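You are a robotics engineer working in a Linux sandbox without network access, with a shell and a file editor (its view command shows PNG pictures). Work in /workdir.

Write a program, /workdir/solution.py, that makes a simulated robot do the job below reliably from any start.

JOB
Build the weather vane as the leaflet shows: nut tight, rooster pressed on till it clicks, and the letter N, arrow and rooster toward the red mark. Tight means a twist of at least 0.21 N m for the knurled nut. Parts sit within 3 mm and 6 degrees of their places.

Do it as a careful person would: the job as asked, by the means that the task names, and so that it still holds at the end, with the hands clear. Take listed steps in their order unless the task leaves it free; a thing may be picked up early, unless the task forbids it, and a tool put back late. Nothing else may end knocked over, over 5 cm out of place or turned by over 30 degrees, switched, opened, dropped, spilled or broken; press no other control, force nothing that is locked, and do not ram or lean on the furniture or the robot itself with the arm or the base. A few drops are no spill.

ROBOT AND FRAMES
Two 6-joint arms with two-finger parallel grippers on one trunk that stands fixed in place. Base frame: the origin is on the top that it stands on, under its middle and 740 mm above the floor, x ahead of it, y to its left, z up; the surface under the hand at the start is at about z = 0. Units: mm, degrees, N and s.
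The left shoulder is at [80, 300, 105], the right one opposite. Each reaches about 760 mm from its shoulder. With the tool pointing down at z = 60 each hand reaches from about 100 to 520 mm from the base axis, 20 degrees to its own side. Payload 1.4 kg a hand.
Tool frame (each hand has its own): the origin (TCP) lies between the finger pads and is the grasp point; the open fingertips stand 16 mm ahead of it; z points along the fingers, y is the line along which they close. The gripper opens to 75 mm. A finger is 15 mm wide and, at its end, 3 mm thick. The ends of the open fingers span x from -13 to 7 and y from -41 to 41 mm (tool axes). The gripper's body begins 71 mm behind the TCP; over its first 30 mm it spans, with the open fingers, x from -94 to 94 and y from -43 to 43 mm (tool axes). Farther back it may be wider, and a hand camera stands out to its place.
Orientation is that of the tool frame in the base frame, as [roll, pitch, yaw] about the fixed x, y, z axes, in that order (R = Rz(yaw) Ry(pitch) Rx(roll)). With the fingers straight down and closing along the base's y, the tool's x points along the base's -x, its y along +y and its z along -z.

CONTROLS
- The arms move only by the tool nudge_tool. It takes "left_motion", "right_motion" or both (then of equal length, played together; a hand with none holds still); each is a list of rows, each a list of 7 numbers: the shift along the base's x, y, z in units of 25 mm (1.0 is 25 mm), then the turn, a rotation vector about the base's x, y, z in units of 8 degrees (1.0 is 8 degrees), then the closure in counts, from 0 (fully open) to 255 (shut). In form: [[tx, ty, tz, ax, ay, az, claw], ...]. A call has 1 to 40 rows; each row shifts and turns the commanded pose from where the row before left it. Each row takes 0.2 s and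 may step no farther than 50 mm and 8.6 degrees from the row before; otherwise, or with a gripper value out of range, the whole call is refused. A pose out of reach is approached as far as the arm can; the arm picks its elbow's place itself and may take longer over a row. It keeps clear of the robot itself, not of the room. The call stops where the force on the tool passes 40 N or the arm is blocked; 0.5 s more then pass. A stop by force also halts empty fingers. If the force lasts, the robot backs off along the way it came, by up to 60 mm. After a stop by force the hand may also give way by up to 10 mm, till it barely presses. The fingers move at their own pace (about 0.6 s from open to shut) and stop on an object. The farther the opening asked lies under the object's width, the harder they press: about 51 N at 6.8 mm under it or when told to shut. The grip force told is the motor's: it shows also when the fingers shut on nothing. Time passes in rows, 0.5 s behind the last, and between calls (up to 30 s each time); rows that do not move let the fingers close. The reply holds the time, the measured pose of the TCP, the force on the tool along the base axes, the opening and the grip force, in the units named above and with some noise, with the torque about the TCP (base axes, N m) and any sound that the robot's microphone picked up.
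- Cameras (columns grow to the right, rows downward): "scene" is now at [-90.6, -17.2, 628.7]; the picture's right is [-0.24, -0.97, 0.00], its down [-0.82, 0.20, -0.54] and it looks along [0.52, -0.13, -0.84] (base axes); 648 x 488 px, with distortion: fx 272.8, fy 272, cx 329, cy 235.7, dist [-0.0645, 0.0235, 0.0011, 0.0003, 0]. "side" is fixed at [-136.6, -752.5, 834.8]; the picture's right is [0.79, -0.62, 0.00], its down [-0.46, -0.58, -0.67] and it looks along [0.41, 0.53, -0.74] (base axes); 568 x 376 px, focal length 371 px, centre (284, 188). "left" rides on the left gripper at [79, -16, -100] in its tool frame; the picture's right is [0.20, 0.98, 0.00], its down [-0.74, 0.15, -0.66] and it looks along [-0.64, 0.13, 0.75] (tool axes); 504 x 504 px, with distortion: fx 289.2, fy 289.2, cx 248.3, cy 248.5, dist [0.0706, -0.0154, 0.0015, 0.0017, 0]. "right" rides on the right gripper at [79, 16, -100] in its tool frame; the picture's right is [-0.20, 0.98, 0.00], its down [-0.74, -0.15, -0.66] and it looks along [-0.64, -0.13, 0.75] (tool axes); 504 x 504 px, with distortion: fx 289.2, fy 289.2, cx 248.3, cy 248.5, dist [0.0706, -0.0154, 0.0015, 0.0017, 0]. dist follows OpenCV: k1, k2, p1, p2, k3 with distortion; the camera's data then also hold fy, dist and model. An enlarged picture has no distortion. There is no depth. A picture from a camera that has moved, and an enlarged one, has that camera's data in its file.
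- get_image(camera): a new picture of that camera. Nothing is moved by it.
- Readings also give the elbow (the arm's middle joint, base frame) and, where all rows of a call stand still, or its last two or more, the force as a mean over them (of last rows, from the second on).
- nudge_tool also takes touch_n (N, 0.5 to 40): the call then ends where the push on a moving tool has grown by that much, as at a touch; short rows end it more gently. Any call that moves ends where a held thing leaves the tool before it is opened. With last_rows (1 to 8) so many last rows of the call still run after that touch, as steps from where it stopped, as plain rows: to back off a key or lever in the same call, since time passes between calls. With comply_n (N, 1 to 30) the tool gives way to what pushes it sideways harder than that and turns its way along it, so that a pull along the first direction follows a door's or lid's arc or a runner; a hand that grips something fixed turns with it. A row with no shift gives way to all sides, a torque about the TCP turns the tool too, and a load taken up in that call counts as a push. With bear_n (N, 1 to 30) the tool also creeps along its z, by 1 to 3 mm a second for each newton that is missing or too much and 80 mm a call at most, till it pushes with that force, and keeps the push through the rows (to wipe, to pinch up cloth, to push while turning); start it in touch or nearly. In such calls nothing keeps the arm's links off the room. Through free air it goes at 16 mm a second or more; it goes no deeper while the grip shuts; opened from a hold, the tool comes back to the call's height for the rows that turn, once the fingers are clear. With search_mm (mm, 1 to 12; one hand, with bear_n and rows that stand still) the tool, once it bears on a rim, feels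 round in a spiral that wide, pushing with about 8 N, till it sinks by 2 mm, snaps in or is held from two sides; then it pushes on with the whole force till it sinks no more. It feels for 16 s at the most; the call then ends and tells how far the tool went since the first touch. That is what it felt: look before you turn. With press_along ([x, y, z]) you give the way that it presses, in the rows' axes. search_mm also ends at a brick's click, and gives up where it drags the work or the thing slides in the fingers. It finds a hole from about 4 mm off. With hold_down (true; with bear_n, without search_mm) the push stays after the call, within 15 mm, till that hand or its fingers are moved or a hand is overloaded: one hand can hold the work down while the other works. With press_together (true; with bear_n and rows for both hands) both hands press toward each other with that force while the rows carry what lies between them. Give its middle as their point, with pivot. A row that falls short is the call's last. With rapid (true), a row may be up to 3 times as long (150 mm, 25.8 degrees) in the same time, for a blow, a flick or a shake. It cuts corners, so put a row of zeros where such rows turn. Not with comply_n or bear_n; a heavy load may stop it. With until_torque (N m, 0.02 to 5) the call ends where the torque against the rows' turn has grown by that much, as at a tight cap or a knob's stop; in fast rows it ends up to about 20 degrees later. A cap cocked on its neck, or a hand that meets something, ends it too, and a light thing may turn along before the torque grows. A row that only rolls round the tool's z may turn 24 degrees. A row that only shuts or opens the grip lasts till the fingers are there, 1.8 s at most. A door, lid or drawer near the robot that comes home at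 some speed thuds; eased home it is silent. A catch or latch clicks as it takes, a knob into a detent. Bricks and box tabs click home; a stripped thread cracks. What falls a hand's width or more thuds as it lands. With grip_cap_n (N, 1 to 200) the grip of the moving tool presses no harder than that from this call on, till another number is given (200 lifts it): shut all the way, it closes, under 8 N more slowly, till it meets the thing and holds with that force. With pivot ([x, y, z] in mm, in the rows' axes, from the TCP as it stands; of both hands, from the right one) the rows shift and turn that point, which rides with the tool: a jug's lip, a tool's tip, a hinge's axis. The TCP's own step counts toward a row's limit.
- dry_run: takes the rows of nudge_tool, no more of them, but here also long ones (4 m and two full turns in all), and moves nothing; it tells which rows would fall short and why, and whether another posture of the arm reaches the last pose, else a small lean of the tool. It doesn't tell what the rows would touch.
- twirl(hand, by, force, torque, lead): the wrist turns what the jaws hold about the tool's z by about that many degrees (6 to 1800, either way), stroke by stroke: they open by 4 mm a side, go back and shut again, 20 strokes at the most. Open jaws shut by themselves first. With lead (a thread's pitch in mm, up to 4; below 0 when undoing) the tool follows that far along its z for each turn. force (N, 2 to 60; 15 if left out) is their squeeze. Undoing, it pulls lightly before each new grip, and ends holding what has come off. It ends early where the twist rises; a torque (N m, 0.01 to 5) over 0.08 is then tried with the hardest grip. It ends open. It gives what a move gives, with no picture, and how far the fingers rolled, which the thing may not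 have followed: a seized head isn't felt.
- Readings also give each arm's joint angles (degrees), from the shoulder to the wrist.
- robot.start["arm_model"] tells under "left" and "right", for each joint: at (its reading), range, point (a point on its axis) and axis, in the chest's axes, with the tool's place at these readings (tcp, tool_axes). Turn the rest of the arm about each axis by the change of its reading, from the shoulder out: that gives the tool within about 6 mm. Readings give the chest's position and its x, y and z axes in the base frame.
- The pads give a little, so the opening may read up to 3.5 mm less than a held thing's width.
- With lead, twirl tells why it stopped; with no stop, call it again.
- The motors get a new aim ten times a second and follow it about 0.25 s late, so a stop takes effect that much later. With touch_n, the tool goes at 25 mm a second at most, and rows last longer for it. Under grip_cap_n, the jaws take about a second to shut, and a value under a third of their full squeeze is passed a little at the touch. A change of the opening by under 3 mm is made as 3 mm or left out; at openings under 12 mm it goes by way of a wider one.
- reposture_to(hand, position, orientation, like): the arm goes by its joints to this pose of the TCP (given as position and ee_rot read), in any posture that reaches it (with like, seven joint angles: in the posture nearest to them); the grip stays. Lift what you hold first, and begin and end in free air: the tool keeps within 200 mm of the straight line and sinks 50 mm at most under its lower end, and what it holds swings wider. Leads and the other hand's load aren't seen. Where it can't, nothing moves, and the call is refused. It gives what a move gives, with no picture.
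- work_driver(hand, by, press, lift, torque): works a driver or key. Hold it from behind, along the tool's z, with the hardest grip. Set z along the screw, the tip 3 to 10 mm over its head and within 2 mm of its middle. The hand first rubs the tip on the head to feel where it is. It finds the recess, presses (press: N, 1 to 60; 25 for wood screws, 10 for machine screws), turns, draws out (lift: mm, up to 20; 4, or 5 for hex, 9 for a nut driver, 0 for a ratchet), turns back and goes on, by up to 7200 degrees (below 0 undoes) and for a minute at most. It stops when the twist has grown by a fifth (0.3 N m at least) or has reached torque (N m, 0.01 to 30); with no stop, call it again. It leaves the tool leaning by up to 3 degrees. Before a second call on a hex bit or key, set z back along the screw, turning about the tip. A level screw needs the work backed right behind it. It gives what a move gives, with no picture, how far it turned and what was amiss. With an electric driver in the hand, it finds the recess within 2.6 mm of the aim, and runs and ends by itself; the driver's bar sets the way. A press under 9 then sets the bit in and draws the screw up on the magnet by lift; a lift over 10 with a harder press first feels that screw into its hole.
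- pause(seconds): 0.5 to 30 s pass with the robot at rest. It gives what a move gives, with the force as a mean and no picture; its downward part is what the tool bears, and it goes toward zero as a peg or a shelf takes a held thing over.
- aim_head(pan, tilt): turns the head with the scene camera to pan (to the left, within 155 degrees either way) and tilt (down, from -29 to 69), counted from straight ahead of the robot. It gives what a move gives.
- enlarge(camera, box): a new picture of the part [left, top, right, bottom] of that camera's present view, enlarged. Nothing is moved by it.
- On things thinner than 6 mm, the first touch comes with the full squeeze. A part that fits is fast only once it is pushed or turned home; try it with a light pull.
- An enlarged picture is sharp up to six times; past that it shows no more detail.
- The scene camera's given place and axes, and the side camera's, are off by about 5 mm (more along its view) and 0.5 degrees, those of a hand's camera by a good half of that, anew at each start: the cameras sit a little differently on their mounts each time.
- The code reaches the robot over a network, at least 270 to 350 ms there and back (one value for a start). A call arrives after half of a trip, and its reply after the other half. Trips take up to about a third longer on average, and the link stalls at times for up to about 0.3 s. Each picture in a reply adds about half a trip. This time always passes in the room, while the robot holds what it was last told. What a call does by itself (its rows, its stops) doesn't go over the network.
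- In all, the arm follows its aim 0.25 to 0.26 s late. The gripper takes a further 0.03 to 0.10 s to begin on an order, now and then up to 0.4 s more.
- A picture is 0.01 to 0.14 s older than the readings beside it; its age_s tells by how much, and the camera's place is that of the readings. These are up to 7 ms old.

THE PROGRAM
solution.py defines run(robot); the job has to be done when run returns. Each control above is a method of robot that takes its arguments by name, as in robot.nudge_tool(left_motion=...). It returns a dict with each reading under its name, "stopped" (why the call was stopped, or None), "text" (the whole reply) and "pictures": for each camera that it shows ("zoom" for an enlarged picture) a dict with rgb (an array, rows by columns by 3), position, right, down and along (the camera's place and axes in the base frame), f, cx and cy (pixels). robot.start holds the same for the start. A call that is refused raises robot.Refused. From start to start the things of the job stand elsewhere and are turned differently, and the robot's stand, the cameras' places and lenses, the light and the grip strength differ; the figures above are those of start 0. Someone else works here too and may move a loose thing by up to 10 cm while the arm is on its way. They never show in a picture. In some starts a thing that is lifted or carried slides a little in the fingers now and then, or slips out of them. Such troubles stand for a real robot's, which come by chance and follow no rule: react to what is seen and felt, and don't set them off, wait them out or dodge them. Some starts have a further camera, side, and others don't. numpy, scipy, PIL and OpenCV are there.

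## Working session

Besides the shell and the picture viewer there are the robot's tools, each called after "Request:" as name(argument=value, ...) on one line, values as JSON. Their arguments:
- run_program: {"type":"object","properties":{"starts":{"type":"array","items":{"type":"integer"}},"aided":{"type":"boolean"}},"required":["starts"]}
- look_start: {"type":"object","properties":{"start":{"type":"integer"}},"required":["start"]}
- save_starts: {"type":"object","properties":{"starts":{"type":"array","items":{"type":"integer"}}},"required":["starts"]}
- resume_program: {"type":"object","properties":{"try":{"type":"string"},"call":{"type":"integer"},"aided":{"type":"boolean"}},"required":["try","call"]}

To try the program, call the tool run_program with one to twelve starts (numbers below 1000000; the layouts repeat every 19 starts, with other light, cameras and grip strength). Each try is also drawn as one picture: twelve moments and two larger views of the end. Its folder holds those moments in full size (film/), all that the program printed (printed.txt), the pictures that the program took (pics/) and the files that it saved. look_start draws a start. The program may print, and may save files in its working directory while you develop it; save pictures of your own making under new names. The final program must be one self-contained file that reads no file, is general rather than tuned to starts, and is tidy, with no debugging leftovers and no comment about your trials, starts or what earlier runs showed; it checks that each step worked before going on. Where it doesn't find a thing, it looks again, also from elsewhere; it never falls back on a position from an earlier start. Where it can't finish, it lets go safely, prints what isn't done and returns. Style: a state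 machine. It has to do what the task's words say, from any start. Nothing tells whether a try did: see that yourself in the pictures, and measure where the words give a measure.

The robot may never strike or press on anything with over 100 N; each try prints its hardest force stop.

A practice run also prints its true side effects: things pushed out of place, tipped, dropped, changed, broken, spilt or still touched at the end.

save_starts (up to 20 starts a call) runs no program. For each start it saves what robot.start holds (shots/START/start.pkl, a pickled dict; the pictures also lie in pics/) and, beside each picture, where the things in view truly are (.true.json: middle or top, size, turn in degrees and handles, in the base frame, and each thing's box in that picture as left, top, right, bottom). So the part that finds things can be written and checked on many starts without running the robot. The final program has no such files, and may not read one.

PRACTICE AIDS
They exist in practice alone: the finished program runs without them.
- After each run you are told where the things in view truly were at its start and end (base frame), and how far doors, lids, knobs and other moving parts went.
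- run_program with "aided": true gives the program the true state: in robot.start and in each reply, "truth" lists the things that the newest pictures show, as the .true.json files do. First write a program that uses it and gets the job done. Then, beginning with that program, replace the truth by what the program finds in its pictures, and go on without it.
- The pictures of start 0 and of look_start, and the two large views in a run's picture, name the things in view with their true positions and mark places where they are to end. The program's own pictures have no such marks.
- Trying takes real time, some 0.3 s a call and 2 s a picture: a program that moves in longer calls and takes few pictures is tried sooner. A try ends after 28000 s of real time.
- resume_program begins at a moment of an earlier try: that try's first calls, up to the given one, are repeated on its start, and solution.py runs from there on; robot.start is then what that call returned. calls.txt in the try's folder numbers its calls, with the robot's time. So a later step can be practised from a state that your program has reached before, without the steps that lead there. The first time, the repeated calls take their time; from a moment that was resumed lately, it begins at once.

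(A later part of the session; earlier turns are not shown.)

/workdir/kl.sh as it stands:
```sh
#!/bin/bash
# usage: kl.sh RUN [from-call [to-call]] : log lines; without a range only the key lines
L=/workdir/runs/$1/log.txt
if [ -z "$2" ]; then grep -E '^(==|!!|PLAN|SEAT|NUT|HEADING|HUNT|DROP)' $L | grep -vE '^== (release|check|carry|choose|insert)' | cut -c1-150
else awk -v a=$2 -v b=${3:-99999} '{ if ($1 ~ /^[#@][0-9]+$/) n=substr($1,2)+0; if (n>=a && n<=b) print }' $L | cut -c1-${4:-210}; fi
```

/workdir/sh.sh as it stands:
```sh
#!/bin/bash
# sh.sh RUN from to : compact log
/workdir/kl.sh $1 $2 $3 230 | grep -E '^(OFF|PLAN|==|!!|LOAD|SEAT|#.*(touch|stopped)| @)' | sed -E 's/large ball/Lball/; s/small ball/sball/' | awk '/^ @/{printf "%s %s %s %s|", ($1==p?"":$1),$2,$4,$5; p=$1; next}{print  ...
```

```bash
cd /workdir && cat src/s50_rig.py
```

```text
# ---------------------------------------------------------------- moving and looking

PLAY = {"base": 0, "holder": (0.8, 0.8, 0, 0, 0, 0.4), "mast": (0.25, 0.25, 0.1, 0.6, 0.6, 1),
        "cross": (0.3, 0.3, 0.2, 0.8, 0.8, 1.5), "arrow": (0.3, 0.3, 0.2, 0.8, 0.8, 2)}
ADRIFT = np.array([3, 3, 3, 0.8, 0.8, 1.5])  # how far from where it is expected even a thing that cannot be moved may show
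LOW_THINGS = 40  # travel stays above whatever may lie unseen on the table


def claw_for(gap):
    return int(np.clip(round(255 * (1 - gap / 75)), 0, 255))


def eased(poses, mm, degrees):
    """Poses along a densely given path, one to a row, beginning and ending slowly."""
    steps = np.array([difference(b, a) for a, b in zip(poses, poses[1:])])
    along = np.r_[0, np.cumsum(np.maximum(norm(steps[:, :3]) / mm, norm(steps[:, 3:]) / degrees) + 1e-9)]
    count = 1
    while (speeds := np.minimum(np.minimum(np.arange(count) + 1, count - np.arange(count)) / 3, 1)).sum() < along[-1]:
        count += 1
    places = np.interp(np.cumsum(speeds) / speeds.sum() * along[-1], along, np.arange(len(poses)))
    return [moved(poses[k], steps[k] * (place - k)) for place, k in zip(places, np.minimum(places.astype(int), len(steps) - 1))]


class Rig:
    """The robot together with all that is believed about it and about the things around it."""

    def __init__(self, robot):
        self.robot, self.belief, self.clicked = robot, Belief(), False
        self.things = {name: Thing(self.belief, name) for name in SHAPES}
        self.arms = {hand: Arm(self.belief, hand, robot.start) for hand in HANDS}
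        self.cameras = {name: Camera(self.belief, name, robot.start["pictures"][name], self.arms.get(name))
                        for name in ("scene", *HANDS)}
        self.fence, self.random = Fence(), np.random.default_rng(0)
        for arm in self.arms.values():
            self.fence.admit(SHOULDER[arm.hand])
            self.fence.admit(arm.read[:3, 3])

    def other(self, arm):
        return self.arms[HANDS[arm.hand == "right"]]

    def note(self, reply):
        for arm in self.arms.values():
            arm.update(reply)
        self.clicked |= "snap" in reply["text"]
        return reply

    # Moves. Poses are true poses of the tool unless they are called readings.

    def play(self, arm, readings, **options):
        """Leads the arm's aim through these readings, one to a row; the reply of the last call is returned."""
        steps = [difference(b, a) for a, b in zip([arm.aim] + readings, readings)]
        rows = [[float(value) for value in (*step[:3] / 25, *step[3:] / 8, arm.claw)] for step in steps]
        for first in range(0, len(rows), 40):
            reply = self.note(self.robot.nudge_tool(**{arm.hand + "_motion": rows[first:first + 40]}, **options))
            stopped = reply["stopped"] or "out of reach" in reply["text"] and "at the end of its reach"
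            arm.aim = arm.read if stopped else readings[:first + 40][-1]
            if arm.load and not arm.holding():
                raise Trouble(f"the {arm.load.name} slipped out of the fingers")
            if stopped and (options or not reply["stopped"] and norm(difference(readings[-1], arm.read)) < 8):
                break
            if stopped:
                raise Trouble(f"the {arm.hand} arm stopped: {stopped}")
        return reply

    def push(self, arm, *poses, mm=15, degrees=5, **options):
        """Moves the aim straight from pose to pose, whether or not the soft arm can follow."""
        return self.play(arm, eased([arm.aim] + [arm.reading_for(where) for where in poses], mm, degrees), **options)

    def glide(self, arm, *poses, **options):
        """Moves a tool that is in free air straight from pose to pose, making up for what it trails its aim."""
        arm.aim = arm.read
        return self.push(arm, *poses, **options)

    def relax(self, arm):
        """Takes back what the aim has been pushed beyond the tool."""
        self.play(arm, eased([arm.aim, arm.read], 8, 3))

    def settle(self, arm, where, mm=1.0, tries=4):
        """Corrects for sag and friction until the tool rests at the pose."""
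        wound = np.zeros(6)
        for _ in range(tries):
            off = difference(arm.reading_for(where), arm.read)
            if norm(off[:3]) < mm and norm(off[3:]) < 0.7 * mm:
                break
            if "out of reach" in self.glide(arm, where)["text"] and norm(difference(where, arm.pose())[:3]) > 2.5:
                raise Trouble(f"the {arm.hand} arm does not reach")
            wound += difference(arm.aim, arm.read)
            if norm(wound[:3]) > 10:
                arm.aim = moved(arm.read, wound)
                raise Trouble(f"something is in the way of the {arm.hand} hand")

    def solids(self, *without):
        return [solid for thing in self.things.values() if thing not in without for solid in thing.solids()] + [self.fence]

    def space(self, arm, gap=None, postures=()):
        """The room for this arm's travel, with what it holds; the other arm is going to take the postures."""
        load = as_balls(carry(arm.load.relative(), arm.load.shape.hull(10)), 3) if arm.load else np.zeros((0, 4))
        return Space(arm.hand, round(arm.gap if gap is None else gap), self.solids(arm.load),
                     [self.other(arm).true_joints(), *postures], load, LOW_THINGS)

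    def travel(self, arm, where, gap=None, stop_short=False):
        """Takes the tool clear of everything to a pose, or only to the start of the last, straight stretch.

        The fingers take the new gap only after the hand has backed out into the open.
        """
        space, speed = self.space(arm, gap), (42, 8) if not arm.load else (15, 4) if arm.load.shape.round else (28, 6)
        out, before = self.space(arm).way_out(arm, arm.pose(), space), space.way_out(arm, where, space)
        ends = backward(arm.hand, np.array([out, before]))
        way = space.route(*ends, 22) or space.route(*ends, 12)
        if way is None:
            raise Trouble(f"there is no clear way for the {arm.hand} arm")
        if norm(difference(out, arm.pose())) > 3:
            self.glide(arm, out, mm=20)
        corners, readings = [arm.joints] + [arm.joints_for(forward(arm.hand, joints)) for joints in way], []
        for a, b in zip(corners, corners[1:]):
            postures = np.linspace(a, b, int(np.abs(b - a).max() / 3) + 2)
            readings += eased([forward(arm.hand, joints) for joints in postures], *speed)
        if not stop_short:
            readings += eased([readings[-1], arm.reading_for(where)], 20, 5)
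        arm.aim, arm.claw = arm.read, arm.claw if gap is None else claw_for(gap)
        self.play(arm, readings)

    def grip(self, arm, gap, **options):
        arm.claw = claw_for(gap)
        return self.play(arm, [arm.aim], **options)

    # Looks.

    def picture(self, camera, points=None, margin=10):
        """A new picture, enlarged around the points if there are any."""
        if points is None:
            view = View(self.robot.get_image(camera=camera.name)["pictures"][camera.name])
        else:
            view = View(self.robot.enlarge(camera=camera.name, box=camera.box(points, margin))["pictures"]["zoom"])
        if camera.arm:
            camera.arm.set_read(view.given @ inverse(camera.mount))
        else:
            camera.mount = view.given
        for arm in self.arms.values():
            if arm is camera.arm or arm.load:
                arm.refresh()
        return view

    def faces(self, *without):
        """All that can hide a thing from a camera."""
        return np.vstack([arm.faces() for arm in self.arms.values() if arm not in without]
                         + [carry(thing.pose(), thing.shape.faces) for thing in self.things.values()
                            if thing not in without and thing.known() and thing.name not in TALL])

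    def in_view(self, camera, thing):
        """Whether a good part of a thing should show in a camera's picture."""
        eye, pixels = inverse(camera.pose()), camera.pixels(thing.points())
        inside = ((pixels > 10) & (pixels < camera.size - 10)).all(1)
        return (inside & ~hidden(carry(eye, thing.points()), carry(eye, self.faces(thing)))).mean() > 0.4

    def match(self, camera, view, thing, doubt=0):
        """Lays a thing on a picture, allowing that it has moved by the doubt (mm and degrees, in its parent's axes)."""
        expected, covariance = self.belief.expect(lambda: inverse(camera.pose()) @ thing.pose())
        covariance += model_noise(expected)
        eye = inverse(camera.pose())
        root = np.kron(np.eye(2), (eye @ thing.parent.pose() if thing.parent else eye)[:3, :3]) * doubt
        match = Match(view, thing.shape, expected, covariance + root @ root.T, carry(eye, self.faces(thing)))
        match.surprise = match.distance(covariance)
        return match

    def observe(self, camera, view, thing, doubt=None, least=0.55):
        """Learns a thing's pose from a picture, where it is expected or else within the doubt; tells whether it was seen.

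        A thing that cannot have moved is believed to be off its place only if it shows plainly there.
        """
        match, movable, widened = self.match(camera, view, thing), doubt is not None and doubt is not ADRIFT, False
        if doubt is not None and match.count and (match.found < 0.8 or match.surprise > 4):
            wider = self.match(camera, view, thing, doubt)
            gain = wider.found * min(wider.count / match.count / 0.85, 1) - match.found
            if gain > (-0.01 if match.surprise > 4 else max(0.08, 16 / match.count)) and (movable or wider.plain()):
                match, widened = wider, True
        thing.evidence += (match.credit() - 0.5) * match.count
        if match.credit() < (0.63 if isinstance(thing.parent, Arm) else least) or match.count < 25:
            return False
        if widened and movable:
            self.belief.loosen(thing.name, doubt, thing.anchor[:3, :3].T)
        elif match.surprise > 3.5:
            if not (movable or match.plain()):
                return False
            times = min(match.surprise / 3.5, 2)
            self.belief.loosen((camera.name, "drift" if camera.arm else "mount"), np.multiply(Arm.DRIFT, times))
            self.unsettle(thing, times)
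        self.belief.learn(lambda: inverse(camera.pose()) @ thing.pose(), match.pose, match.information, match.pull,
                          model_noise(match.pose))
        return True

    def unsettle(self, thing, times=1):
        """A thing has been touched: it, and all that bears it, may have shifted within its play."""
        for bearer in thing.bearers():
            self.belief.loosen(bearer.name, np.multiply(PLAY.get(bearer.name, (0.3, 0.3, 0.2, 0.7, 0.7, 1)), times))

    def calibrate_camera(self, arm):
        """Finds how a hand's camera sits on its mount from the fingers in its picture."""
        camera, fingers = self.cameras[arm.hand], finger_shape(arm.gap)
        view = self.picture(camera, carry(arm.pose(), fingers.hull()), 12)
        match = Match(view, fingers, *self.belief.expect(lambda: inverse(camera.seat())), np.zeros((0, 3, 3)))
        if match.found > 0.5:
            self.belief.learn(lambda: inverse(camera.seat()), match.pose, match.information, match.pull,
                              np.diag(np.square([0.2, 0.6, 0.8, 0.5, 0.5, 0.3])))
        return match.found > 0.5
```

```bash
cd /workdir && cat src/s60_skills.py src/s70_job.py
```

```text
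# ---------------------------------------------------------------- picking and placing

SLID = np.array([2.5, 0.5, 2.5, 1.5, 4, 1.5])  # how far a thing may slide between the fingers, in the tool's axes
NUDGED = np.array([4, 4, 0.5, 1, 1, 4])
ASKEW = np.array([1, 1, 4, 3, 3, 5])
SWUNG = np.array([0, 0, 0, 0, 0, 12])
LOOSE = {"arrow": SWUNG, "holder": NUDGED}
WEIGHTS = {"mast": 2.3}  # N


def borne(rig, host):
    return [thing for thing in rig.things.values() if thing.parent is host]


def around(rig, host, thing, doubt):
    """The doubts with which to look at a thing and, before it, at its host, at what bears that and at what else that bears."""
    if isinstance(host, Thing):
        others = host.bearers()[-2:] + borne(rig, host)
    else:
        others = [] if host else grounds_at(rig, thing.points())
    doubts = {other: LOOSE.get(other.name, ADRIFT if other is host else None) for other in others if other is not thing}
    return {**doubts, thing: doubt}


def reach_for(rig, thing, leg):
    """Brings the open fingers round a part, looking on the way, since it may have been moved."""
    arm, camera, (symmetry, skew) = leg.arm, rig.cameras[leg.arm.hand], leg.side
    tool, opening = spin(skew) @ leg.hold.tool, leg.hold.opening + 1.5 * abs(skew)
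    thing.pass_to(thing.parent, symmetry)
    planned, in_hand = thing.pose(), isinstance(thing.parent, Arm)
    doubt = SLID if in_hand else NUDGED + TIPPY.get(thing.name, 0)

    def look_again():
        if thing not in look(rig, camera, around(rig, thing.parent, thing, doubt), thing.points(), 20):
            thing.lost = not in_hand
            raise Trouble(f"the {thing.name} is not where it was")
        if norm(thing.pose()[:3, 3] - planned[:3, 3]) > 15:
            raise Trouble(f"the {thing.name} has moved")

    rig.travel(arm, planned @ tool @ STANDOFF, opening, stop_short=True)
    if not rig.in_view(camera, thing):
        for _ in views_of(rig, arm, thing.points(), (0, 25, 220)):
            look_again()
        rig.travel(arm, thing.pose() @ tool @ STANDOFF, opening)
    for stages in ((50, 24), (0,)):
        if rig.in_view(camera, thing):
            look_again()
        way = np.array(approach(thing.pose() @ tool))
        if Space(arm.hand, round(opening), rig.solids(thing)).clearance(backward(arm.hand, way), tips=0).min() < 0:
            raise Trouble(f"there is no room to take the {thing.name} like this")
        rig.glide(arm, *[thing.pose() @ tool @ shift(z=-back) for back in stages], mm=12)
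    rig.settle(arm, thing.pose() @ tool, 1.4)
    if leg.hold.further:
        rig.play(arm, eased([arm.aim, arm.aim @ shift(z=leg.hold.further)], 3, 3))


def take(rig, thing, leg):
    """Shuts the fingers, which centre and square the part, and lifts it free or has the other hand let go of it."""
    arm, hold = leg.arm, leg.hold
    rig.grip(arm, 0, grip_cap_n=200)
    if abs(arm.gap - hold.width + 1.2) > 3.3:
        rig.grip(arm, hold.opening)
        raise Trouble(f"the fingers missed the {thing.name}")
    parent, anchor = thing.parent, thing.relative()
    if isinstance(parent, Thing):
        rig.unsettle(parent)
    thing.pass_to(arm, spin(leg.side[1]))
    arm.load, arm.grasp = thing, arm.gap
    squared = 0 if thing.shape.sphere else 1
    rig.belief.loosen(thing.name, (0.7, 3, 0.7, 1 + 2 * squared, 1.5, 1 + 2 * squared), thing.anchor[:3, :3].T)
    rig.belief.learn(lambda: thing.relative() @ hold.tool, np.eye(4), np.diag([0, 2, 0, 2 * squared, 0, 2 * squared]))
    if isinstance(parent, Arm):
        withdraw(rig, parent, 16, 50)
    elif not draw_up(rig, arm, thing.entry + 16, WEIGHTS.get(thing.name, 0.5)):
        arm.load = None
        thing.put(parent, anchor, ON_TABLE / 4, thing.entry)
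        rig.grip(arm, hold.opening)
        raise Trouble(f"the {thing.name} is stuck")


def withdraw(rig, arm, spare=13, back=35):
    """Opens the fingers a little and takes them straight back."""
    arm.load = None
    rig.grip(arm, arm.gap + spare)
    rig.glide(arm, arm.pose() @ shift(z=-back), mm=10)


def draw_up(rig, arm, height, weight):
    """Lifts the held part straight up; the joints' aims lead for its weight, since a sagging wrist wedges it in its slot."""
    start, point = arm.read, arm.load.relative()[:3, 3]
    joints = backward(arm.hand, np.array([shift(z=rise) @ start for rise in np.r_[0, np.arange(0, height, 3), height]]))
    for pull in (weight, weight + 2.5):
        way = [forward(arm.hand, q - give(arm.hand, q, point) * pull) for q in joints]
        rig.play(arm, way[:2] + eased(way[1:], 8, 3))
        if norm(arm.read[:3, 3] - start[:3, 3] - height * UP) < 7.5 + 2 * (pull - weight):
            return True
        rig.play(arm, eased([way[-1], way[0], start], 8, 3))
    return False


def side_view(rig, arm, points, postures=(), angle=90):
    """Sends the other hand, or else the head, to see the points at this angle to this hand's line of sight."""
    best = bearing_of(points.mean(0) - rig.cameras[arm.hand].pose()[:3, 3]) + angle
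    options = grid(range(-180, 180, 15), (20, 32, 44, 55, 65), (170, 220, 280, 350, 430))
    costs = 2.5 * np.sin((options[:, 0] - best) * DEG) ** 2 + np.abs(options[:, 1] - 48) / 40 + options[:, 2] / 200
    return go_to_see(rig, rig.other(arm), points, options, costs, postures) or head_on(rig, points.mean(0))


def look_at_load(rig, arm):
    """Finds how the part lies in the fingers, where it may have slid; false if it should show and does not."""
    def others():
        yield head_on(rig, arm.load.pose()[:3, 3])
        yield side_view(rig, arm, arm.load.points())

    own = rig.cameras[arm.hand]
    if look(rig, own, {arm.load: SLID}, margin=12) or not rig.in_view(own, arm.load):
        return True
    return any(look(rig, camera, {arm.load: 3 * SLID}, margin=36) for camera in itertools.chain([own], others()))


def at_fingertips(leg):
    """Whether a round part has slid so far that the fingers no longer reach round it."""
    return leg.arm.load.shape.round and norm((leg.arm.load.relative() @ leg.hold.tool)[:3, 3]) > 8


def put_down(rig, arm):
    """Lowers a part until it or the hand touches something, and lets go of it."""
    lowest = min(arm.load.points()[:, 2].min(), arm.pose()[2, 3] - 10)
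    rig.glide(arm, shift(z=-max(lowest, 0) - 3) @ arm.pose(), mm=3, touch_n=8)
    rig.relax(arm)
    arm.load.forget()
    withdraw(rig, arm)


def goal_of(leg, rise, aside=(0, 0)):
    """The tool's pose when the held part is this far above its seat."""
    return leg.berth.pose() @ spin(leg.turn) @ shift(*aside, rise) @ leg.berth.rest @ inverse(leg.arm.load.relative())


def offset(leg):
    """Where the held part is, counted from its seat."""
    return carry(inverse(leg.berth.pose() @ spin(leg.turn)), leg.arm.load.pose()[:3, 3]) - leg.berth.rest[:3, 3]


def glance(rig, leg, camera, wide=1):
    """One look at the held part together with what it goes on; returns what was seen."""
    thing = leg.arm.load
    points = carry(thing.pose(), np.vstack([circle(15, -35), circle(15, 40)]))
    return set(look(rig, camera, around(rig, leg.berth.host, thing, SLID * wide), points, 20 * wide))


def watch(rig, leg):
    """The cameras that see the held part go in: one from the side, and the hand's own.

    Where the hand's own shows nothing but the part, the other hand first looks in its stead.
    """
    arm, berth, own = leg.arm, leg.berth, rig.cameras[leg.arm.hand]
    points = carry(berth.pose(), circle(12, berth.mouth()) + np.arange(-2, 6)[:, None] * UP * 3)
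    low = goal_of(leg, berth.shortfall(leg.hold))
    postures = backward(arm.hand, np.array([low, low @ STANDOFF]))
    if glance(rig, leg, own) <= {arm.load}:
        glance(rig, leg, side_view(rig, arm, points, postures, 0))
    return [side_view(rig, arm, points, postures), own]


def inspect(rig, leg, cameras):
    """Looks at the held part together with what it goes on, and more widely if either fails to show.

    The mast, which cannot have been moved, may be hidden or show only by what sits on it.
    """
    thing, host = leg.arm.load, leg.berth.host
    seen, marks, missed = set(), {host, *borne(rig, host)} if leg.berth.threaded() else {host}, False
    for wide in (1, 3):
        for camera in cameras if wide == 1 else cameras + [head_on(rig, thing.pose()[:3, 3])]:
            shown = glance(rig, leg, camera, wide)
            missed |= thing not in shown and rig.in_view(camera, thing)
            seen |= shown
        if thing in seen and seen & marks and not missed:
            return
    for needed in [thing] if leg.berth.threaded() else [thing, host]:
        if needed not in seen:
            raise Trouble(f"the {needed.name} is not to be seen")


def near_side(leg):
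    """An offset toward the wrist: the chamfer on that side steers the soft arm, whereas the one beyond would lock it."""
    wrist = links(leg.arm.hand, leg.arm.true_joints())[2][0]
    return 2.0 * unit(carry(inverse(leg.berth.pose() @ spin(leg.turn)), wrist) - leg.berth.entry * UP)[:2]


def line_up(rig, leg, cameras, rise, aside):
    """Brings the held part down to this height over its seat, step by step, until it is seen to be in line."""
    arm = leg.arm
    for _ in range(6):
        inspect(rig, leg, cameras)
        at, off = offset(leg), difference(goal_of(leg, rise, aside), arm.pose())
        if norm(at[:2] - aside) < 1.2 and abs(at[2] - rise) < 2.5 and norm(off[3:]) < 1.5:
            break
        rig.settle(arm, goal_of(leg, rise + 3 * (norm(at[:2] - aside) > 3), aside), tries=3)


def lower(rig, leg, aside=np.zeros(2)):
    """Takes the part down as far as the hand can go, or until it touches; the offset ends once it is in."""
    rises = np.linspace(offset(leg)[2], leg.berth.shortfall(leg.hold) - 2, 9)[1:]
    shares = np.clip((rises - leg.berth.entry + 12) / 6, 0, 1)
    rig.push(leg.arm, *[goal_of(leg, rise, aside * share) for rise, share in zip(rises, shares)], mm=5, touch_n=15)
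    if leg.berth.host:
        rig.unsettle(leg.berth.host)


def lift_clear(rig, arm, berth, above=HOVER):
    """Lifts the held part straight up if it is in or on the berth."""
    at = arm.load.pose()[:3, 3] - berth.place()[:3, 3]
    if norm(at[:2]) < 25 and at[2] < berth.entry + above - 2:
        rig.glide(arm, *[shift(z=rise) @ arm.pose() for rise in np.linspace(0, berth.entry + above - at[2], 5)], mm=8)


def let_go(rig, leg):
    rig.relax(leg.arm)
    leg.berth.receive(leg.arm.load, leg.turn)
    withdraw(rig, leg.arm)


def confirm(rig, thing, cameras):
    """Whether a part is seen where it has been put: by these cameras, or else from other places."""
    def others():
        yield head_on(rig, thing.pose()[:3, 3])
        for arm in rig.arms.values():
            park(rig, rig.other(arm))
            yield from views_of(rig, arm, thing.points(), (-40, 35, 200), (40, 35, 200))

    doubt = ASKEW + LOOSE.get(thing.name, 0) if thing.parent else NUDGED + TIPPY.get(thing.name, 0)
    doubts, thing.evidence = around(rig, thing.parent, thing, doubt), 0
    return any(thing in look(rig, camera, doubts, thing.points(), 20, 0.6) and thing.evidence > 0
               for camera in itertools.chain(cameras, others()))


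# ---------------------------------------------------------------- the job

DITHER = np.array([(0, 0), (0, 0), (1.5, 0), (-1.5, 0), (0, 1.5), (0, -1.5)])
MOST_TRIES = 14  # for one step of the leaflet; then the part is put away


class Job:
    """The state machine: each state does one step, checks it, and returns the next state."""

    def __init__(self, robot):
        self.rig, self.todo = Rig(robot), list(PARTS.values())
        self.home = self.survey  # where to go on after a setback
        self.tries, self.shunned, self.hitches = 0, [], 0
        self.leg = self.origin = self.cameras = self.spot = None
        for name, slot in SLOTS.items():
            self.rig.things[name].put(self.rig.things["holder"], slot, IN_SLOT, PARTS[name].entry)

    def run(self, state):
        while state:
            try:
                state = state()
            except (Trouble, self.rig.robot.Refused) as trouble:
                print(f"{state.__name__}: {trouble}")
                self.tries += 1
                state = None if state in (self.give_up, self.finish) else self.recover

    @property
    def part(self):
        return self.todo[0]

    @property
    def thing(self):
        return self.rig.things[self.part.name]

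    def goal(self):
        """The part's place; the arrow may go on at any heading."""
        part = self.part
        turns = {turn: abs(wrap(turn)) / 180 for turn in ANY_TURN} if part.name == "arrow" else dict.fromkeys(part.same, 0)
        return Berth(self.rig.things[part.host], part.seat, part.entry, turns, True)

    def way(self):
        return Way(self.rig, self.part, self.shunned)

    def seated(self):
        if self.thing.parent is not self.rig.things[self.part.host]:
            return False
        if self.part.name == "rooster":
            return self.rig.clicked
        off = inverse(self.part.seat) @ self.thing.relative()
        return norm(off[:2, 3]) < 3 and lean(off) < 6 and off[2, 3] < (6 if self.part.name == "nut" else 3)

    def wake(self):
        for arm in self.rig.arms.values():
            yaw = bearing_of(arm.read[:3, 3] - SHOULDER[arm.hand])
            raised = tool_pose((*arm.read[:2, 3] - 20 * rz(yaw)[:2, 0], 270), yaw, 35)
            self.rig.glide(arm, shift(z=20) @ arm.pose(), raised)
        return self.survey

    def survey(self):
        search(self.rig, [self.rig.things[name] for name in PATTERNS])
        calibrate(self.rig)
        self.home = self.choose
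        return self.choose

    def choose(self):
        """Decides what the part at hand needs next."""
        if self.tries > MOST_TRIES:
            return self.give_up
        if not self.thing.known():
            return self.find
        if self.seated():
            return {"nut": self.tighten, "rooster": self.point}.get(self.part.name, self.next_step)
        self.tries += 1
        if self.part.name == "rooster" and not isinstance(self.thing.parent, Arm):
            return self.offer_arrow
        return self.pick

    def find(self):
        """Looks for a lost part in the berths near where it was lost, and then all over the table."""
        rig, thing, holder = self.rig, self.thing, self.rig.things["holder"]
        leg = self.leg or Leg()
        cameras = [rig.cameras[leg.arm.hand]] if leg.arm else []
        berths = [(berth, turn) for berth, turn in ((leg.berth, leg.turn), (self.origin, 0))
                  if berth and berth.host and norm((berth.pose()[:3, 3] - self.spot)[:2]) < 30]
        if thing.parent is holder:
            holder.lost, holder.hint = True, 1
            search(rig, [holder], cameras)
        for berth, turn in berths:
            berth.receive(thing, turn)
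            if confirm(rig, thing, []):
                return self.choose
        hunt(rig, self.part, self.spot, cameras)
        return self.choose

    def offer_arrow(self):
        """Turns the arrow to where the rooster can best be brought to it."""
        arrow, least, best = self.rig.things["arrow"], np.inf, 0
        anchor, way = arrow.anchor, self.way()
        for turn in sorted(range(-180, 180, 15), key=abs):
            arrow.anchor, effort = anchor @ spin(turn), (turn != 0) * 0.5 + abs(turn) / 200
            if (cost := way.first_leg(self.goal(), least - effort).cost + effort) < least:
                least, best = cost, turn
        arrow.anchor = anchor
        swing(self.rig, heading_on_base(self.rig, arrow) + best, 3.5)
        return self.pick

    def pick(self):
        rig, thing = self.rig, self.thing
        self.spot, in_hand = thing.pose()[:3, 3], isinstance(thing.parent, Arm)
        self.origin = None if in_hand else Berth(thing.parent, thing.relative(), thing.entry, {0: 0})
        if not (leg := self.way().next_leg(self.goal())):
            if thing.parent is None:
                return self.shove
            thing.lost = not in_hand
            raise Trouble(f"no hand can bring the {thing.name} to its place")
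        self.leg = leg
        if not in_hand:
            park(rig, rig.other(leg.arm))
        reach_for(rig, thing, self.leg)
        take(rig, thing, self.leg)
        self.hitches = 0
        return self.carry

    def shove(self):
        """Pushes a part that no hand can take toward open ground, and looks for it there."""
        rig = self.rig
        if not (plan := plan_shove(rig, self.thing)):
            self.thing.forget()
            raise Trouble(f"no hand can get at the {self.part.name}")
        self.leg, push = plan
        arm = self.leg.arm
        park(rig, rig.other(arm))
        reach_for(rig, self.thing, self.leg)
        self.spot = self.thing.points().mean(0) + push
        self.thing.forget()
        rig.glide(arm, shift(*push) @ arm.pose(), mm=5, touch_n=20)
        rig.glide(arm, arm.pose() @ STANDOFF, mm=10)
        return self.choose

    def carry(self):
        """Takes the part over its berth or, where this hold does not serve for that, over a resting place."""
        rig, arm = self.rig, self.leg.arm
        wanted = [self.leg.berth] if self.hitches < 2 and self.tries <= MOST_TRIES else []
        berths = itertools.chain(wanted, resting_places(rig, self.part), lying_places(rig, self.part))
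        if self.hitches > 4 or not look_at_load(rig, arm) or not self.hitches and at_fingertips(self.leg):
            return self.put_down
        if not (leg := plan_placing(rig, self.leg, berths)):
            return self.put_down
        self.leg = leg
        park(rig, rig.other(arm))
        rig.travel(arm, goal_of(self.leg, self.leg.berth.entry + HOVER))
        if self.leg.berth.aloft:
            return self.choose
        self.cameras = watch(rig, self.leg) if self.leg.berth.host else [rig.cameras[arm.hand]]
        return self.insert if self.leg.berth.host else self.set_down

    def put_down(self):
        """A part that hangs askew, or that this hold takes nowhere, is put down where it is, to be taken anew."""
        self.shunned.append(self.leg)
        self.spot = self.thing.pose()[:3, 3]
        put_down(self.rig, self.leg.arm)
        return self.choose

    def set_down(self):
        look_at_load(self.rig, self.leg.arm)
        self.rig.settle(self.leg.arm, goal_of(self.leg, 6))
        lower(self.rig, self.leg)
        return self.release

    def insert(self):
        """Lines the part up and lowers it until it is seen to have gone in."""
        rig, leg, berth = self.rig, self.leg, self.leg.berth
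        rig.clicked = False
        for aside in near_side(leg) + DITHER:
            line_up(rig, leg, self.cameras, berth.entry + 4, aside)
            lower(rig, leg, aside)
            inspect(rig, leg, self.cameras)
            if rig.clicked or norm(offset(leg)[:2]) < 5 and offset(leg)[2] < berth.deep_enough(leg.hold):
                return self.click if berth.final and self.part.name == "rooster" else self.release
            rig.relax(leg.arm)
            lift_clear(rig, leg.arm, berth, 7)
        raise Trouble(f"the {self.part.name} does not go in")

    def click(self):
        press(self.rig, self.leg.arm)
        if not self.rig.clicked:
            raise Trouble("the rooster did not click")
        return self.release

    def release(self):
        self.spot = self.thing.pose()[:3, 3]
        let_go(self.rig, self.leg)
        return self.check

    def check(self):
        if not confirm(self.rig, self.thing, self.cameras):
            self.thing.forget()
            raise Trouble(f"the {self.thing.name} is not where it was put")
        return self.choose

    def tighten(self):
        tighten(self.rig)
        return self.next_step

    def point(self):
        """Turns the arrow to the red mark, and makes sure that it stays there when the hands have left."""
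        arrow = self.thing.parent
        self.thing.put(arrow, self.part.seat, np.full(6, 0.4), self.part.entry)
        swing(self.rig, 0, 1.8)
        self.finish()
        if not confirm(self.rig, arrow, []) or abs(heading_on_base(self.rig, arrow)) > 3.2:
            raise Trouble("the arrow does not point to the red mark")
        return self.next_step

    def next_step(self):
        self.todo.pop(0)
        self.tries, self.shunned, self.leg = 0, [], None
        return self.choose if self.todo else self.finish

    def finish(self):
        for arm in self.rig.arms.values():
            park(self.rig, arm)

    def recover(self):
        """Gets the arms out of any push, and goes on with what they still hold."""
        if self.tries > MOST_TRIES + 4:
            return self.give_up
        for arm in self.rig.arms.values():
            if arm.load and not arm.holding():
                self.spot = arm.load.pose()[:3, 3]
                arm.load.forget()
                arm.load = None
            self.rig.relax(arm)
        if not self.leg:
            return self.home
        self.shunned.append(self.leg)
        self.hitches += 1
        if not self.leg.arm.load:
            return self.home
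        if self.rig.clicked and self.part.name == "rooster":
            return self.release
        for berth in filter(None, (self.origin, self.leg.berth)):
            lift_clear(self.rig, self.leg.arm, berth)
        return self.carry

    def give_up(self):
        print("Not done:", ", ".join(part.name for part in self.todo))
        for arm in self.rig.arms.values():
            if arm.load:
                put_down(self.rig, arm)
        return self.finish


def run(robot):
    job = Job(robot)
    job.run(job.wake)
```

```bash
cd /workdir && ./sh.sh 047_start126 172 232 | cut -c1-220; df -h /workdir | tail -1
```

```text
@174 mast 0.23 n201| mast 0.71 n215| Lball 0.90 n124| Lball 0.89 n124|@175 base 0.82 n77| mast 0.99 n174| sleeve 0.98 n43| Lball 0.81 n276| Lball 0.82 n277|
OFF Lball [-28.89 2.31 119.53 2.4 -2.61 -1.42] grip [ 0.97 -0.24 1.18 -0.99 -16.33 1.14]
@179 mast 0.69 n244| mast 0.75 n244| Lball 0.89 n123|@180 base 0.25 n75| mast 0.94 n175| sleeve 0.36 n43| Lball 0.80 n275| Lball 0.83 n275|
OFF Lball [-30.74 -2.26 115.15 0.75 1.3 -1.31] grip [ 0.82 -0.2 1.35 -0.6 -16.08 1.83]
!! TROUBLE insert Lball call 182 Trouble('the right arm does not reach')
== recover Lball call 182 t435 real878
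== carry Lball call 184 t437 real882
@185 Lball 0.80 n276|
LOAD True [ 8.47 -0.96 -0.86 1.18 -15.42 -2.27]
PLAN Lball right tilt 31 w 56 cost 0.0 turn 60 skew None -> None rest [220. 0. 0.]
== set_down Lball call 188 t449 real904
@189 Lball 0.79 n276| Lball 0.77 n276|
LOAD True [ 8.47 -0.92 -0.82 1.29 -15.51 -2.29]
#194 t456.4 r n4 d[-0.1 -0.1 -7.9 -0. -0. 0. ] c255 {'touch_n': 15} -> p[225.1, -23.8, 22.2] F[-0.4, -1.0, 6.4] M[0.01, 0.01, -0.04] gap54.7/59 
== release Lball call 194 t456 real915
== check Lball call 197 t461 real921
@198 Lball 0.95 n295|
SEAT Lball [-0.9 -3.84 0.03 -0.03 0.11 67.5 ] mast -0.0
== choose Lball call 198 t461 real922
== pick Lball call 198 t461 real922
PLAN Lball left tilt 30 w 56 cost 4.1 turn 60 skew 0 -> mast final [398. 59. 86.]
@202 Lball 0.95 n300|@204 Lball 0.95 n292|
== carry Lball call 208 t504 real997
@209 Lball 0.96 n273|
LOAD True [ 0.49 0.39 0.31 -0.26 -0.34 -0.04]
PLAN Lball left tilt 30 w 56 cost 4.4 turn 45 skew None -> mast final [399. 59. 86.]
@212 mast 0.71 n175| mast 0.65 n175| Lball 0.88 n273|
== insert Lball call 213 t519 real1024
@214 mast 0.80 n90| mast 0.77 n90| Lball 0.91 n120|@215 mast 0.73 n175| mast 0.71 n175| Lball 0.89 n273|
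OFF Lball [ -3.05 -1.82 158.9 -0.08 1.04 0.01] grip [ 0.03 0.02 0.08 0.22 0.27 -0.13]
@219 mast 0.64 n147| mast 0.66 n144| Lball 0.93 n110|@220 mast 0.80 n167| Lball 0.87 n273|
OFF Lball [ 0.05 -0.88 150.7 -0.13 0.09 0.09] grip [ 0.03 0.02 0.1 0.26 0.29 -0.17]
#221 t532.1 l n25 d[ -0.9 0.9 -110.3 0.3 0. -0.2] c255 {'touch_n': 15} -> p[391.1, 49.6, 159.5] F[3.1, -1.1, 2.0] M[0.06, 0.12, 0.0] gap54.5/59 
@222 base 0.78 n57| mast 0.89 n61| sleeve 0.93 n61| Lball 0.93 n68|@223 base 0.53 n137| mast 0.75 n147| mast 0.77 n147| sleeve 0.59 n162| Lball 0.88 n235|
OFF Lball [ 0.01 -0.3 41.65 0.04 -1.02 -0.77] grip [-0.09 0.04 0.23 0.38 0.42 -0.11]
== release Lball call 223 t532 real1056
#225 t536.6 l n1 d[0. 0. 0. 0. 0. 0.] c25 -> p[392.7, 48.0, 160.8] F[-0.44, 0.52, 1.67] M[0.01, -0.01, 0.0] gap67.5/0 stops so far: 1, the hardest at 40 N | stopped in row 1 (left hand): the force on the tool passed its 
!! TROUBLE release Lball call 225 Trouble('the left arm stopped: stopped in row 1 (left hand): the force on the tool passed its limit at 40 N (the readings are from after the stop); the commanded pose is now the measured
== recover Lball call 225 t537 real1062
== choose Lball call 227 t539 real1065
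== choose cross call 227 t539 real1065
== pick cross call 227 t539 real1066
PLAN cross left tilt 46 w 24.8 cost 0.5 turn 90 skew 0 -> mast final [400. 59. 136.]
@231 base 0.67 n75| cross 0.75 n497| cross 0.75 n497|
/dev/vda        252G  7.8G   74G  10% /
```

```bash
cd /workdir && grep -n "^#22[1-7] " runs/047_start126/log.txt | cut -c1-420; grep -n "^#1[78][0-9] " runs/047_start126/log.txt | cut -c1-300 | tail -14; ls runs/047_start126/ov | sed -n '/022[0-9]/p;/017[0-9]/p;/018[0-9]/p'
```

```text
370:#221 t532.1 l n25 d[ -0.9 0.9 -110.3 0.3 0. -0.2] c255 {'touch_n': 15} -> p[391.1, 49.6, 159.5] F[3.1, -1.1, 2.0] M[0.06, 0.12, 0.0] gap54.5/59 
382:#224 t535.3 l n1 d[-0.2 -0.9 1.8 -0.4 -0. -0.2] c255 -> p[391.1, 49.4, 159.6] F[0.4, 0.1, 0.8] M[0.02, 0.02, 0.0] gap54.5/59 
383:#225 t536.6 l n1 d[0. 0. 0. 0. 0. 0.] c25 -> p[392.7, 48.0, 160.8] F[-0.44, 0.52, 1.67] M[0.01, -0.01, 0.0] gap67.5/0 stops so far: 1, the hardest at 40 N | stopped in row 1 (left hand): the force on the tool passed its limit at 40 N (the readings are from after the stop); the commanded pose is now the measured one
386:#226 t538.0 r n2 d[-0.1 1.4 -2.6 -0.4 0.4 0.8] c0 -> p[302.7, -49.0, 306.9] F[0.6, 0.2, 1.5] M[0.04, -0.04, -0.07] gap74.9/0 stops so far: 1, the hardest at 40 N
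387:#227 t539.3 l n1 d[-0.1 0. -0.1 0. 0. 0. ] c25 -> p[392.9, 48.4, 160.1] F[1.7, -0.4, 1.7] M[0.06, 0.03, 0.05] gap67.5/0 stops so far: 1, the hardest at 40 N
276:#171 t420.7 r n5 d[-14.9 -12.7 -25.4 -8.5 10. -0.3] c255 -> p[386.5, 17.4, 230.3] F[3.6, 3.7, 0.9] M[-0.06, 0.05, -0.04] gap54.7/59 
277:#172 t422.3 r n2 d[ 1.4 2.2 5.1 0.7 -0.8 -0.1] c255 -> p[388.8, 23.0, 242.1] F[2.2, 0.8, 0.2] M[-0.03, 0.09, 0.01] gap54.7/59 
278:#173 t423.6 r n2 d[-0.9 -3.4 -6.7 -1.4 1.5 -0.3] c255 -> p[385.9, 18.7, 230.4] F[-0.8, -1.1, -2.2] M[-0.04, 0.05, 0.05] gap54.7/60 
289:#176 t427.6 r n3 d[-5.5 -7.3 -4.4 -3.5 0.3 1.8] c255 -> p[383.3, 13.4, 226.2] F[-3.0, -3.6, -4.9] M[0.01, -0.01, -0.04] gap54.7/59 
290:#177 t428.7 r n1 d[-1.8 -0.9 0.7 -1.2 1.1 0.3] c255 -> p[381.4, 11.6, 226.3] F[-2.8, -4.0, -4.3] M[0.01, -0.03, 0.0] gap54.7/59 
291:#178 t429.8 r n1 d[ 0.1 0.9 0.6 -0.9 0.7 0.3] c255 -> p[381.4, 11.6, 226.3] F[-3.5, -3.6, -3.6] M[0.01, -0.01, -0.02] gap54.7/59 
301:#181 t433.6 r n3 d[-0.4 3. 10.2 0.4 -1.4 1.4] c255 -> p[378.9, 11.7, 232.6] F[4.0, 3.1, 1.7] M[-0.04, -0.01, 0.0] gap54.7/59 
302:#182 t434.6 r n2 d[ 3. 4. 4.4 0.7 -0.7 0.1] c255 -> p[378.8, 11.6, 231.7] F[4.6, 3.9, 1.6] M[-0.03, 0.02, 0.03] gap54.7/59 right hand out of reach, approached as far as the arm can: row 1 (row 1: joint 4 at its end (1 is at the shoulder); short by 5.0 mm and 0.0 degrees)
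305:#183 t435.7 r n1 d[0. 0. 0. 0. 0. 0.] c255 -> p[378.7, 11.6, 231.8] F[3.28, 3.27, 2.27] M[-0.05, 0.02, -0.01] gap54.7/59 
306:#184 t436.9 l n1 d[-0.9 1. -1.8 -0. 0.1 0.2] c0 -> p[305.0, 139.5, 322.5] F[0.4, -1.0, 1.6] M[0.0, 0.04, -0.02] gap74.5/0 
311:#186 t441.8 l n14 d[-55.3 314.7 -33.5 0.5 1.2 84.7] c0 -> p[250.8, 453.6, 290.4] F[1.2, 0.5, 1.6] M[0.02, -0.01, -0.02] gap74.5/0 
312:#187 t443.6 r n4 d[-21.2 -22.8 16.5 -0. 0. -0. ] c255 -> p[361.9, -9.2, 251.3] F[-3.6, -2.8, -4.8] M[0.04, -0.04, -0.01] gap54.7/59 
313:#188 t449.3 r n24 d[-138. -16.6 -218. -1.1 0.6 14.8] c255 -> p[220.7, -26.4, 33.0] F[-0.6, -1.7, -0.5] M[0.02, 0.02, 0.0] gap54.7/59 
0170.jpg
0174.jpg
0175.jpg
0179.jpg
0180.jpg
0185.jpg
0189.jpg
0220.jpg
0222.jpg
0223.jpg
```

```bash
cd /workdir && ./sh.sh 047_start126 150 176 | cut -c1-220
```

```text
@155 Lball 0.92 n289|
== choose Lball call 155 t329 real725
== pick Lball call 155 t329 real725
PLAN Lball right tilt 46 w 56 cost 3.1 turn 135 skew 0 -> mast final [399. 58. 86.]
@158 Lball 0.95 n290| Lball 0.99 n289|@160 Lball 0.85 n282|
== carry Lball call 163 t401 real806
@164 Lball 0.96 n168|
LOAD True [ 0.24 -1.56 -1.31 -0.86 0.82 -0.06]
PLAN Lball right tilt 47 w 56 cost 1.9 turn 135 skew None -> mast final [399. 58. 86.]
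@167 mast 0.73 n138| mast 0.74 n138| Lball 0.91 n167|
== insert Lball call 168 t416 real832
@169 mast 0.65 n129| mast 0.67 n129| Lball 0.79 n166| Lball 0.83 n160|@170 mast 0.73 n103| mast 0.80 n105| Lball 0.50 n273| Lball 0.81 n274|
OFF Lball [ 1.1 -1.55 160.88 -1.05 -12.88 0.32] grip [ 1.12 -0.08 0.78 0.26 -14.21 -1.49]
@174 mast 0.23 n201| mast 0.71 n215| Lball 0.90 n124| Lball 0.89 n124|@175 base 0.82 n77| mast 0.99 n174| sleeve 0.98 n43| Lball 0.81 n276| Lball 0.82 n277|
OFF Lball [-28.89 2.31 119.53 2.4 -2.61 -1.42] grip [ 0.97 -0.24 1.18 -0.99 -16.33 1.14]
```

```bash
cd /workdir && cat src/s10_geom.py | sed -n 60,168p; sed -n '/^class Arm/,/^class Camera/p' src/s35_belief.py
```

```text
def twist(six):
    """The pose made of a shift (mm) and a rotation vector (degrees)."""
    return pose(from_rotvec(six[3:]), six[:3])


def moved(m, six):
    """Pose m shifted along, and turned on the spot about, the outer frame's axes."""
    return pose(from_rotvec(six[3:]) @ m[:3, :3], m[:3, 3] + six[:3])


def difference(a, b):
    """The six numbers for which moved(b, six) is a."""
    return np.r_[a[:3, 3] - b[:3, 3], to_rotvec(a[:3, :3] @ b[:3, :3].T)]


def norm(v):
    return np.linalg.norm(v, axis=-1)


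def unit(v):
    v = np.asarray(v, float)
    return v / np.maximum(norm(v), 1e-9)[..., None]


def dot(a, b):
    return (a * b).sum(-1)


def wrap(angle, period=360):
    return (angle + period / 2) % period - period / 2


def heading(m):
    return np.arctan2(m[1, 0], m[0, 0]) / DEG


def lean(m):
    return np.arccos(np.clip(m[2, 2], -1, 1)) / DEG


# ---------------------------------------------------------------- arm kinematics

FINGERS_DOWN = np.diag([-1.0, 1.0, -1.0])
SIDE = {"right": 1, "left": -1}
SHOULDER = {hand: np.array([60.0, -300.0 * side, 105.0]) for hand, side in SIDE.items()}
UPPER_ARM = np.array([0.0, 0.0, 264.0])
FOREARM = np.array([-60.0, 0.0, 245.0])
WRIST = np.array([0.0, 0.0, -73.9])
HAND = np.array([44.0, 0.0, 166.3])
STIFFNESS = np.array([500, 500, 500, 10, 10, 10])  # N m to the radian
LIMITS = {hand: np.array([sorted((-148 * side, 173 * side)), (-88, 118), (2, 175), (-88, 88), (-88, 88), (-118, 118)], float)
          for hand, side in SIDE.items()}


def tool_pose(at, yaw=0.0, tilt=0.0):
    """Fingers down, closing level; a positive tilt swings the fingertips toward yaw and lowers the camera."""
    return pose(rz(yaw) @ ry(-tilt) @ FINGERS_DOWN, at)


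def links(hand, q):
    """Origin and axes of upper arm, forearm, wrist and tool; q may hold many sets of joint angles."""
    q = np.asarray(q, float)
    base = rz(q[..., 0])
    upper = base @ ry(q[..., 1])
    fore = upper @ ry(q[..., 2])
    wrist = fore @ ry(q[..., 3] - 180)
    tool = wrist @ rx(q[..., 4]) @ rz(q[..., 5]) @ FINGERS_DOWN
    shoulder = SHOULDER[hand] + 20 * base[..., 0]
    elbow = shoulder + upper @ UPPER_ARM
    joint = elbow + fore @ FOREARM
    return (shoulder, upper), (elbow, fore), (joint, wrist), (joint + wrist @ WRIST + tool @ HAND, tool)


def forward(hand, q):
    at, rot = links(hand, q)[3]
    return pose(rot, at)


def backward(hand, m):
    """Joint angles that put the tool at pose m (or at many poses); where the arm is too short it is fully stretched."""
    joint = m[..., :3, 3] - m[..., :3, :3] @ HAND - SHOULDER[hand]
    swing = np.arctan2(joint[..., 1], joint[..., 0]) / DEG
    rot = rz(-swing) @ m[..., :3, :3] @ FINGERS_DOWN
    pitch = np.arctan2(rot[..., 0, 2], rot[..., 2, 2]) / DEG
    wrist = ry(pitch) @ WRIST
    out, up = norm(joint[..., :2]) - 20 - wrist[..., 0], joint[..., 2] - wrist[..., 2]
    a, b = norm(UPPER_ARM), norm(FOREARM)
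    bend = np.arccos(np.clip((out * out + up * up - a * a - b * b) / (2 * a * b), -1, 1))
    shoulder = (np.arctan2(out, up) - np.arctan2(b * np.sin(bend), a + b * np.cos(bend))) / DEG
    elbow = (bend - np.arctan2(FOREARM[0], FOREARM[2])) / DEG
    return np.stack([swing, shoulder, elbow, pitch + 180 - shoulder - elbow, np.arcsin(np.clip(-rot[..., 1, 2], -1, 1)) / DEG,
                     np.arctan2(rot[..., 1, 0], rot[..., 1, 1]) / DEG], -1)


def give(hand, q, point):
    """Degrees by which the joints' aims must lead for each newton pressed down at a point (given in the tool's frame)."""
    at, rot = links(hand, q[..., None, :] + np.r_[np.zeros((1, 6)), 0.01 * np.eye(6)])[3]
    height = at[..., 2] + dot(rot[..., 2, :], point[..., None, :])
    return (height[..., :1] - height[..., 1:]) / 0.01 / 1000 / DEG ** 2 / STIFFNESS


def joint_room(hand, q):
    """Degrees left to the nearest joint limit; the elbow keeps away from full stretch, the wrist from over the shoulder."""
    limbs, pitches = np.array([UPPER_ARM, FOREARM, -WRIST]), np.cumsum(q[..., 1:4], -1) * DEG
    out = np.cos(pitches) @ limbs[:, 0] + np.sin(pitches) @ limbs[:, 2]
    return np.min([(q - LIMITS[hand][:, 0]).min(-1), (LIMITS[hand][:, 1] - q).min(-1), q[..., 2] - 28, out / 3 - 8], 0)


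class Arm:
    """An arm's readings, and the errors that lie between them and where its tool and camera truly are."""
    DRIFT = (1.2, 1.2, 1.2, 0.25, 0.25, 0.25)

    def __init__(self, belief, hand, reply):
        self.belief, self.hand, self.claw = belief, hand, 0
        self.load, self.grasp = None, 0  # what the hand holds, and the gap at which it took it
        self.update(reply)
        self.looked, self.aim = self.joints, self.read
        for name, spread in (("joints", (1.5, 1.5, 1.5, 2, 2.5, 2.5)), ("foot", (2, 2, 2, 0.5, 0.5, 0.5)),
                             ("flange", (2.5, 2.5, 4, 0.3, 0.3, 0.3)), ("drift", self.DRIFT)):
            belief.fade((hand, name), 0, spread)

    def update(self, reply):
        roll, pitch, yaw = reply[self.hand + "_ee_rot"]
        self.set_read(pose(rz(yaw) @ ry(pitch) @ rx(roll), reply[self.hand + "_position"]))
        self.gap = reply[self.hand + "_finger_gap"]
        self.force = np.array(reply.get(self.hand + "_mean force") or reply[self.hand + "_contact_force"], float)
        self.torque = np.array(reply[self.hand + "_torque"], float)

    def holding(self):
        return self.gap > max(self.grasp - 6, 2)

    def set_read(self, read):
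        self.read, self.joints = read, backward(self.hand, read)

    def memory(self, joints):
        """How much of the error found at the last look still holds at these joint angles."""
        return np.exp(-(norm(joints - self.looked) / 45) ** 2)

    def refresh(self):
        """Before a look: the error that no model explains has changed with the posture."""
        if norm(self.joints - self.looked) > 0.3:
            self.belief.fade((self.hand, "drift"), 0.98 * self.memory(self.joints), self.DRIFT)
            self.looked = self.joints

    def _ends(self, joints):
        foot = shift(*SHOULDER[self.hand])
        return (foot @ twist(self.belief[self.hand, "foot"]) @ inverse(foot),
                twist(self.belief[self.hand, "flange"] + self.belief[self.hand, "drift"] * self.memory(joints)))

    def pose(self):
        foot, flange = self._ends(self.joints)
        return foot @ forward(self.hand, self.joints + self.belief[self.hand, "joints"]) @ flange

    def joints_for(self, where):
        """The joint readings at which the tool truly has this pose."""
        joints = self.looked
        for _ in range(2):
            foot, flange = self._ends(joints)
            joints = backward(self.hand, inverse(foot) @ where @ inverse(flange)) - self.belief[self.hand, "joints"]
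        return joints

    def room(self, poses):
        """Degrees left to the nearest joint limit, for many poses of the tool."""
        foot, flange = self._ends(self.joints)
        joints = backward(self.hand, inverse(foot) @ poses @ inverse(flange))
        return joint_room(self.hand, joints - self.belief[self.hand, "joints"])

    def reading_for(self, where):
        return forward(self.hand, self.joints_for(where))

    def true_joints(self):
        return backward(self.hand, self.pose())

    def faces(self):
        frames = [pose(rot, at) for at, rot in links(self.hand, self.true_joints())]
        return np.vstack([carry(frame, faces) for frame, faces in zip(frames, (*ARM_FACES, hand_faces(self.hand, self.gap)))])


class Camera:
```

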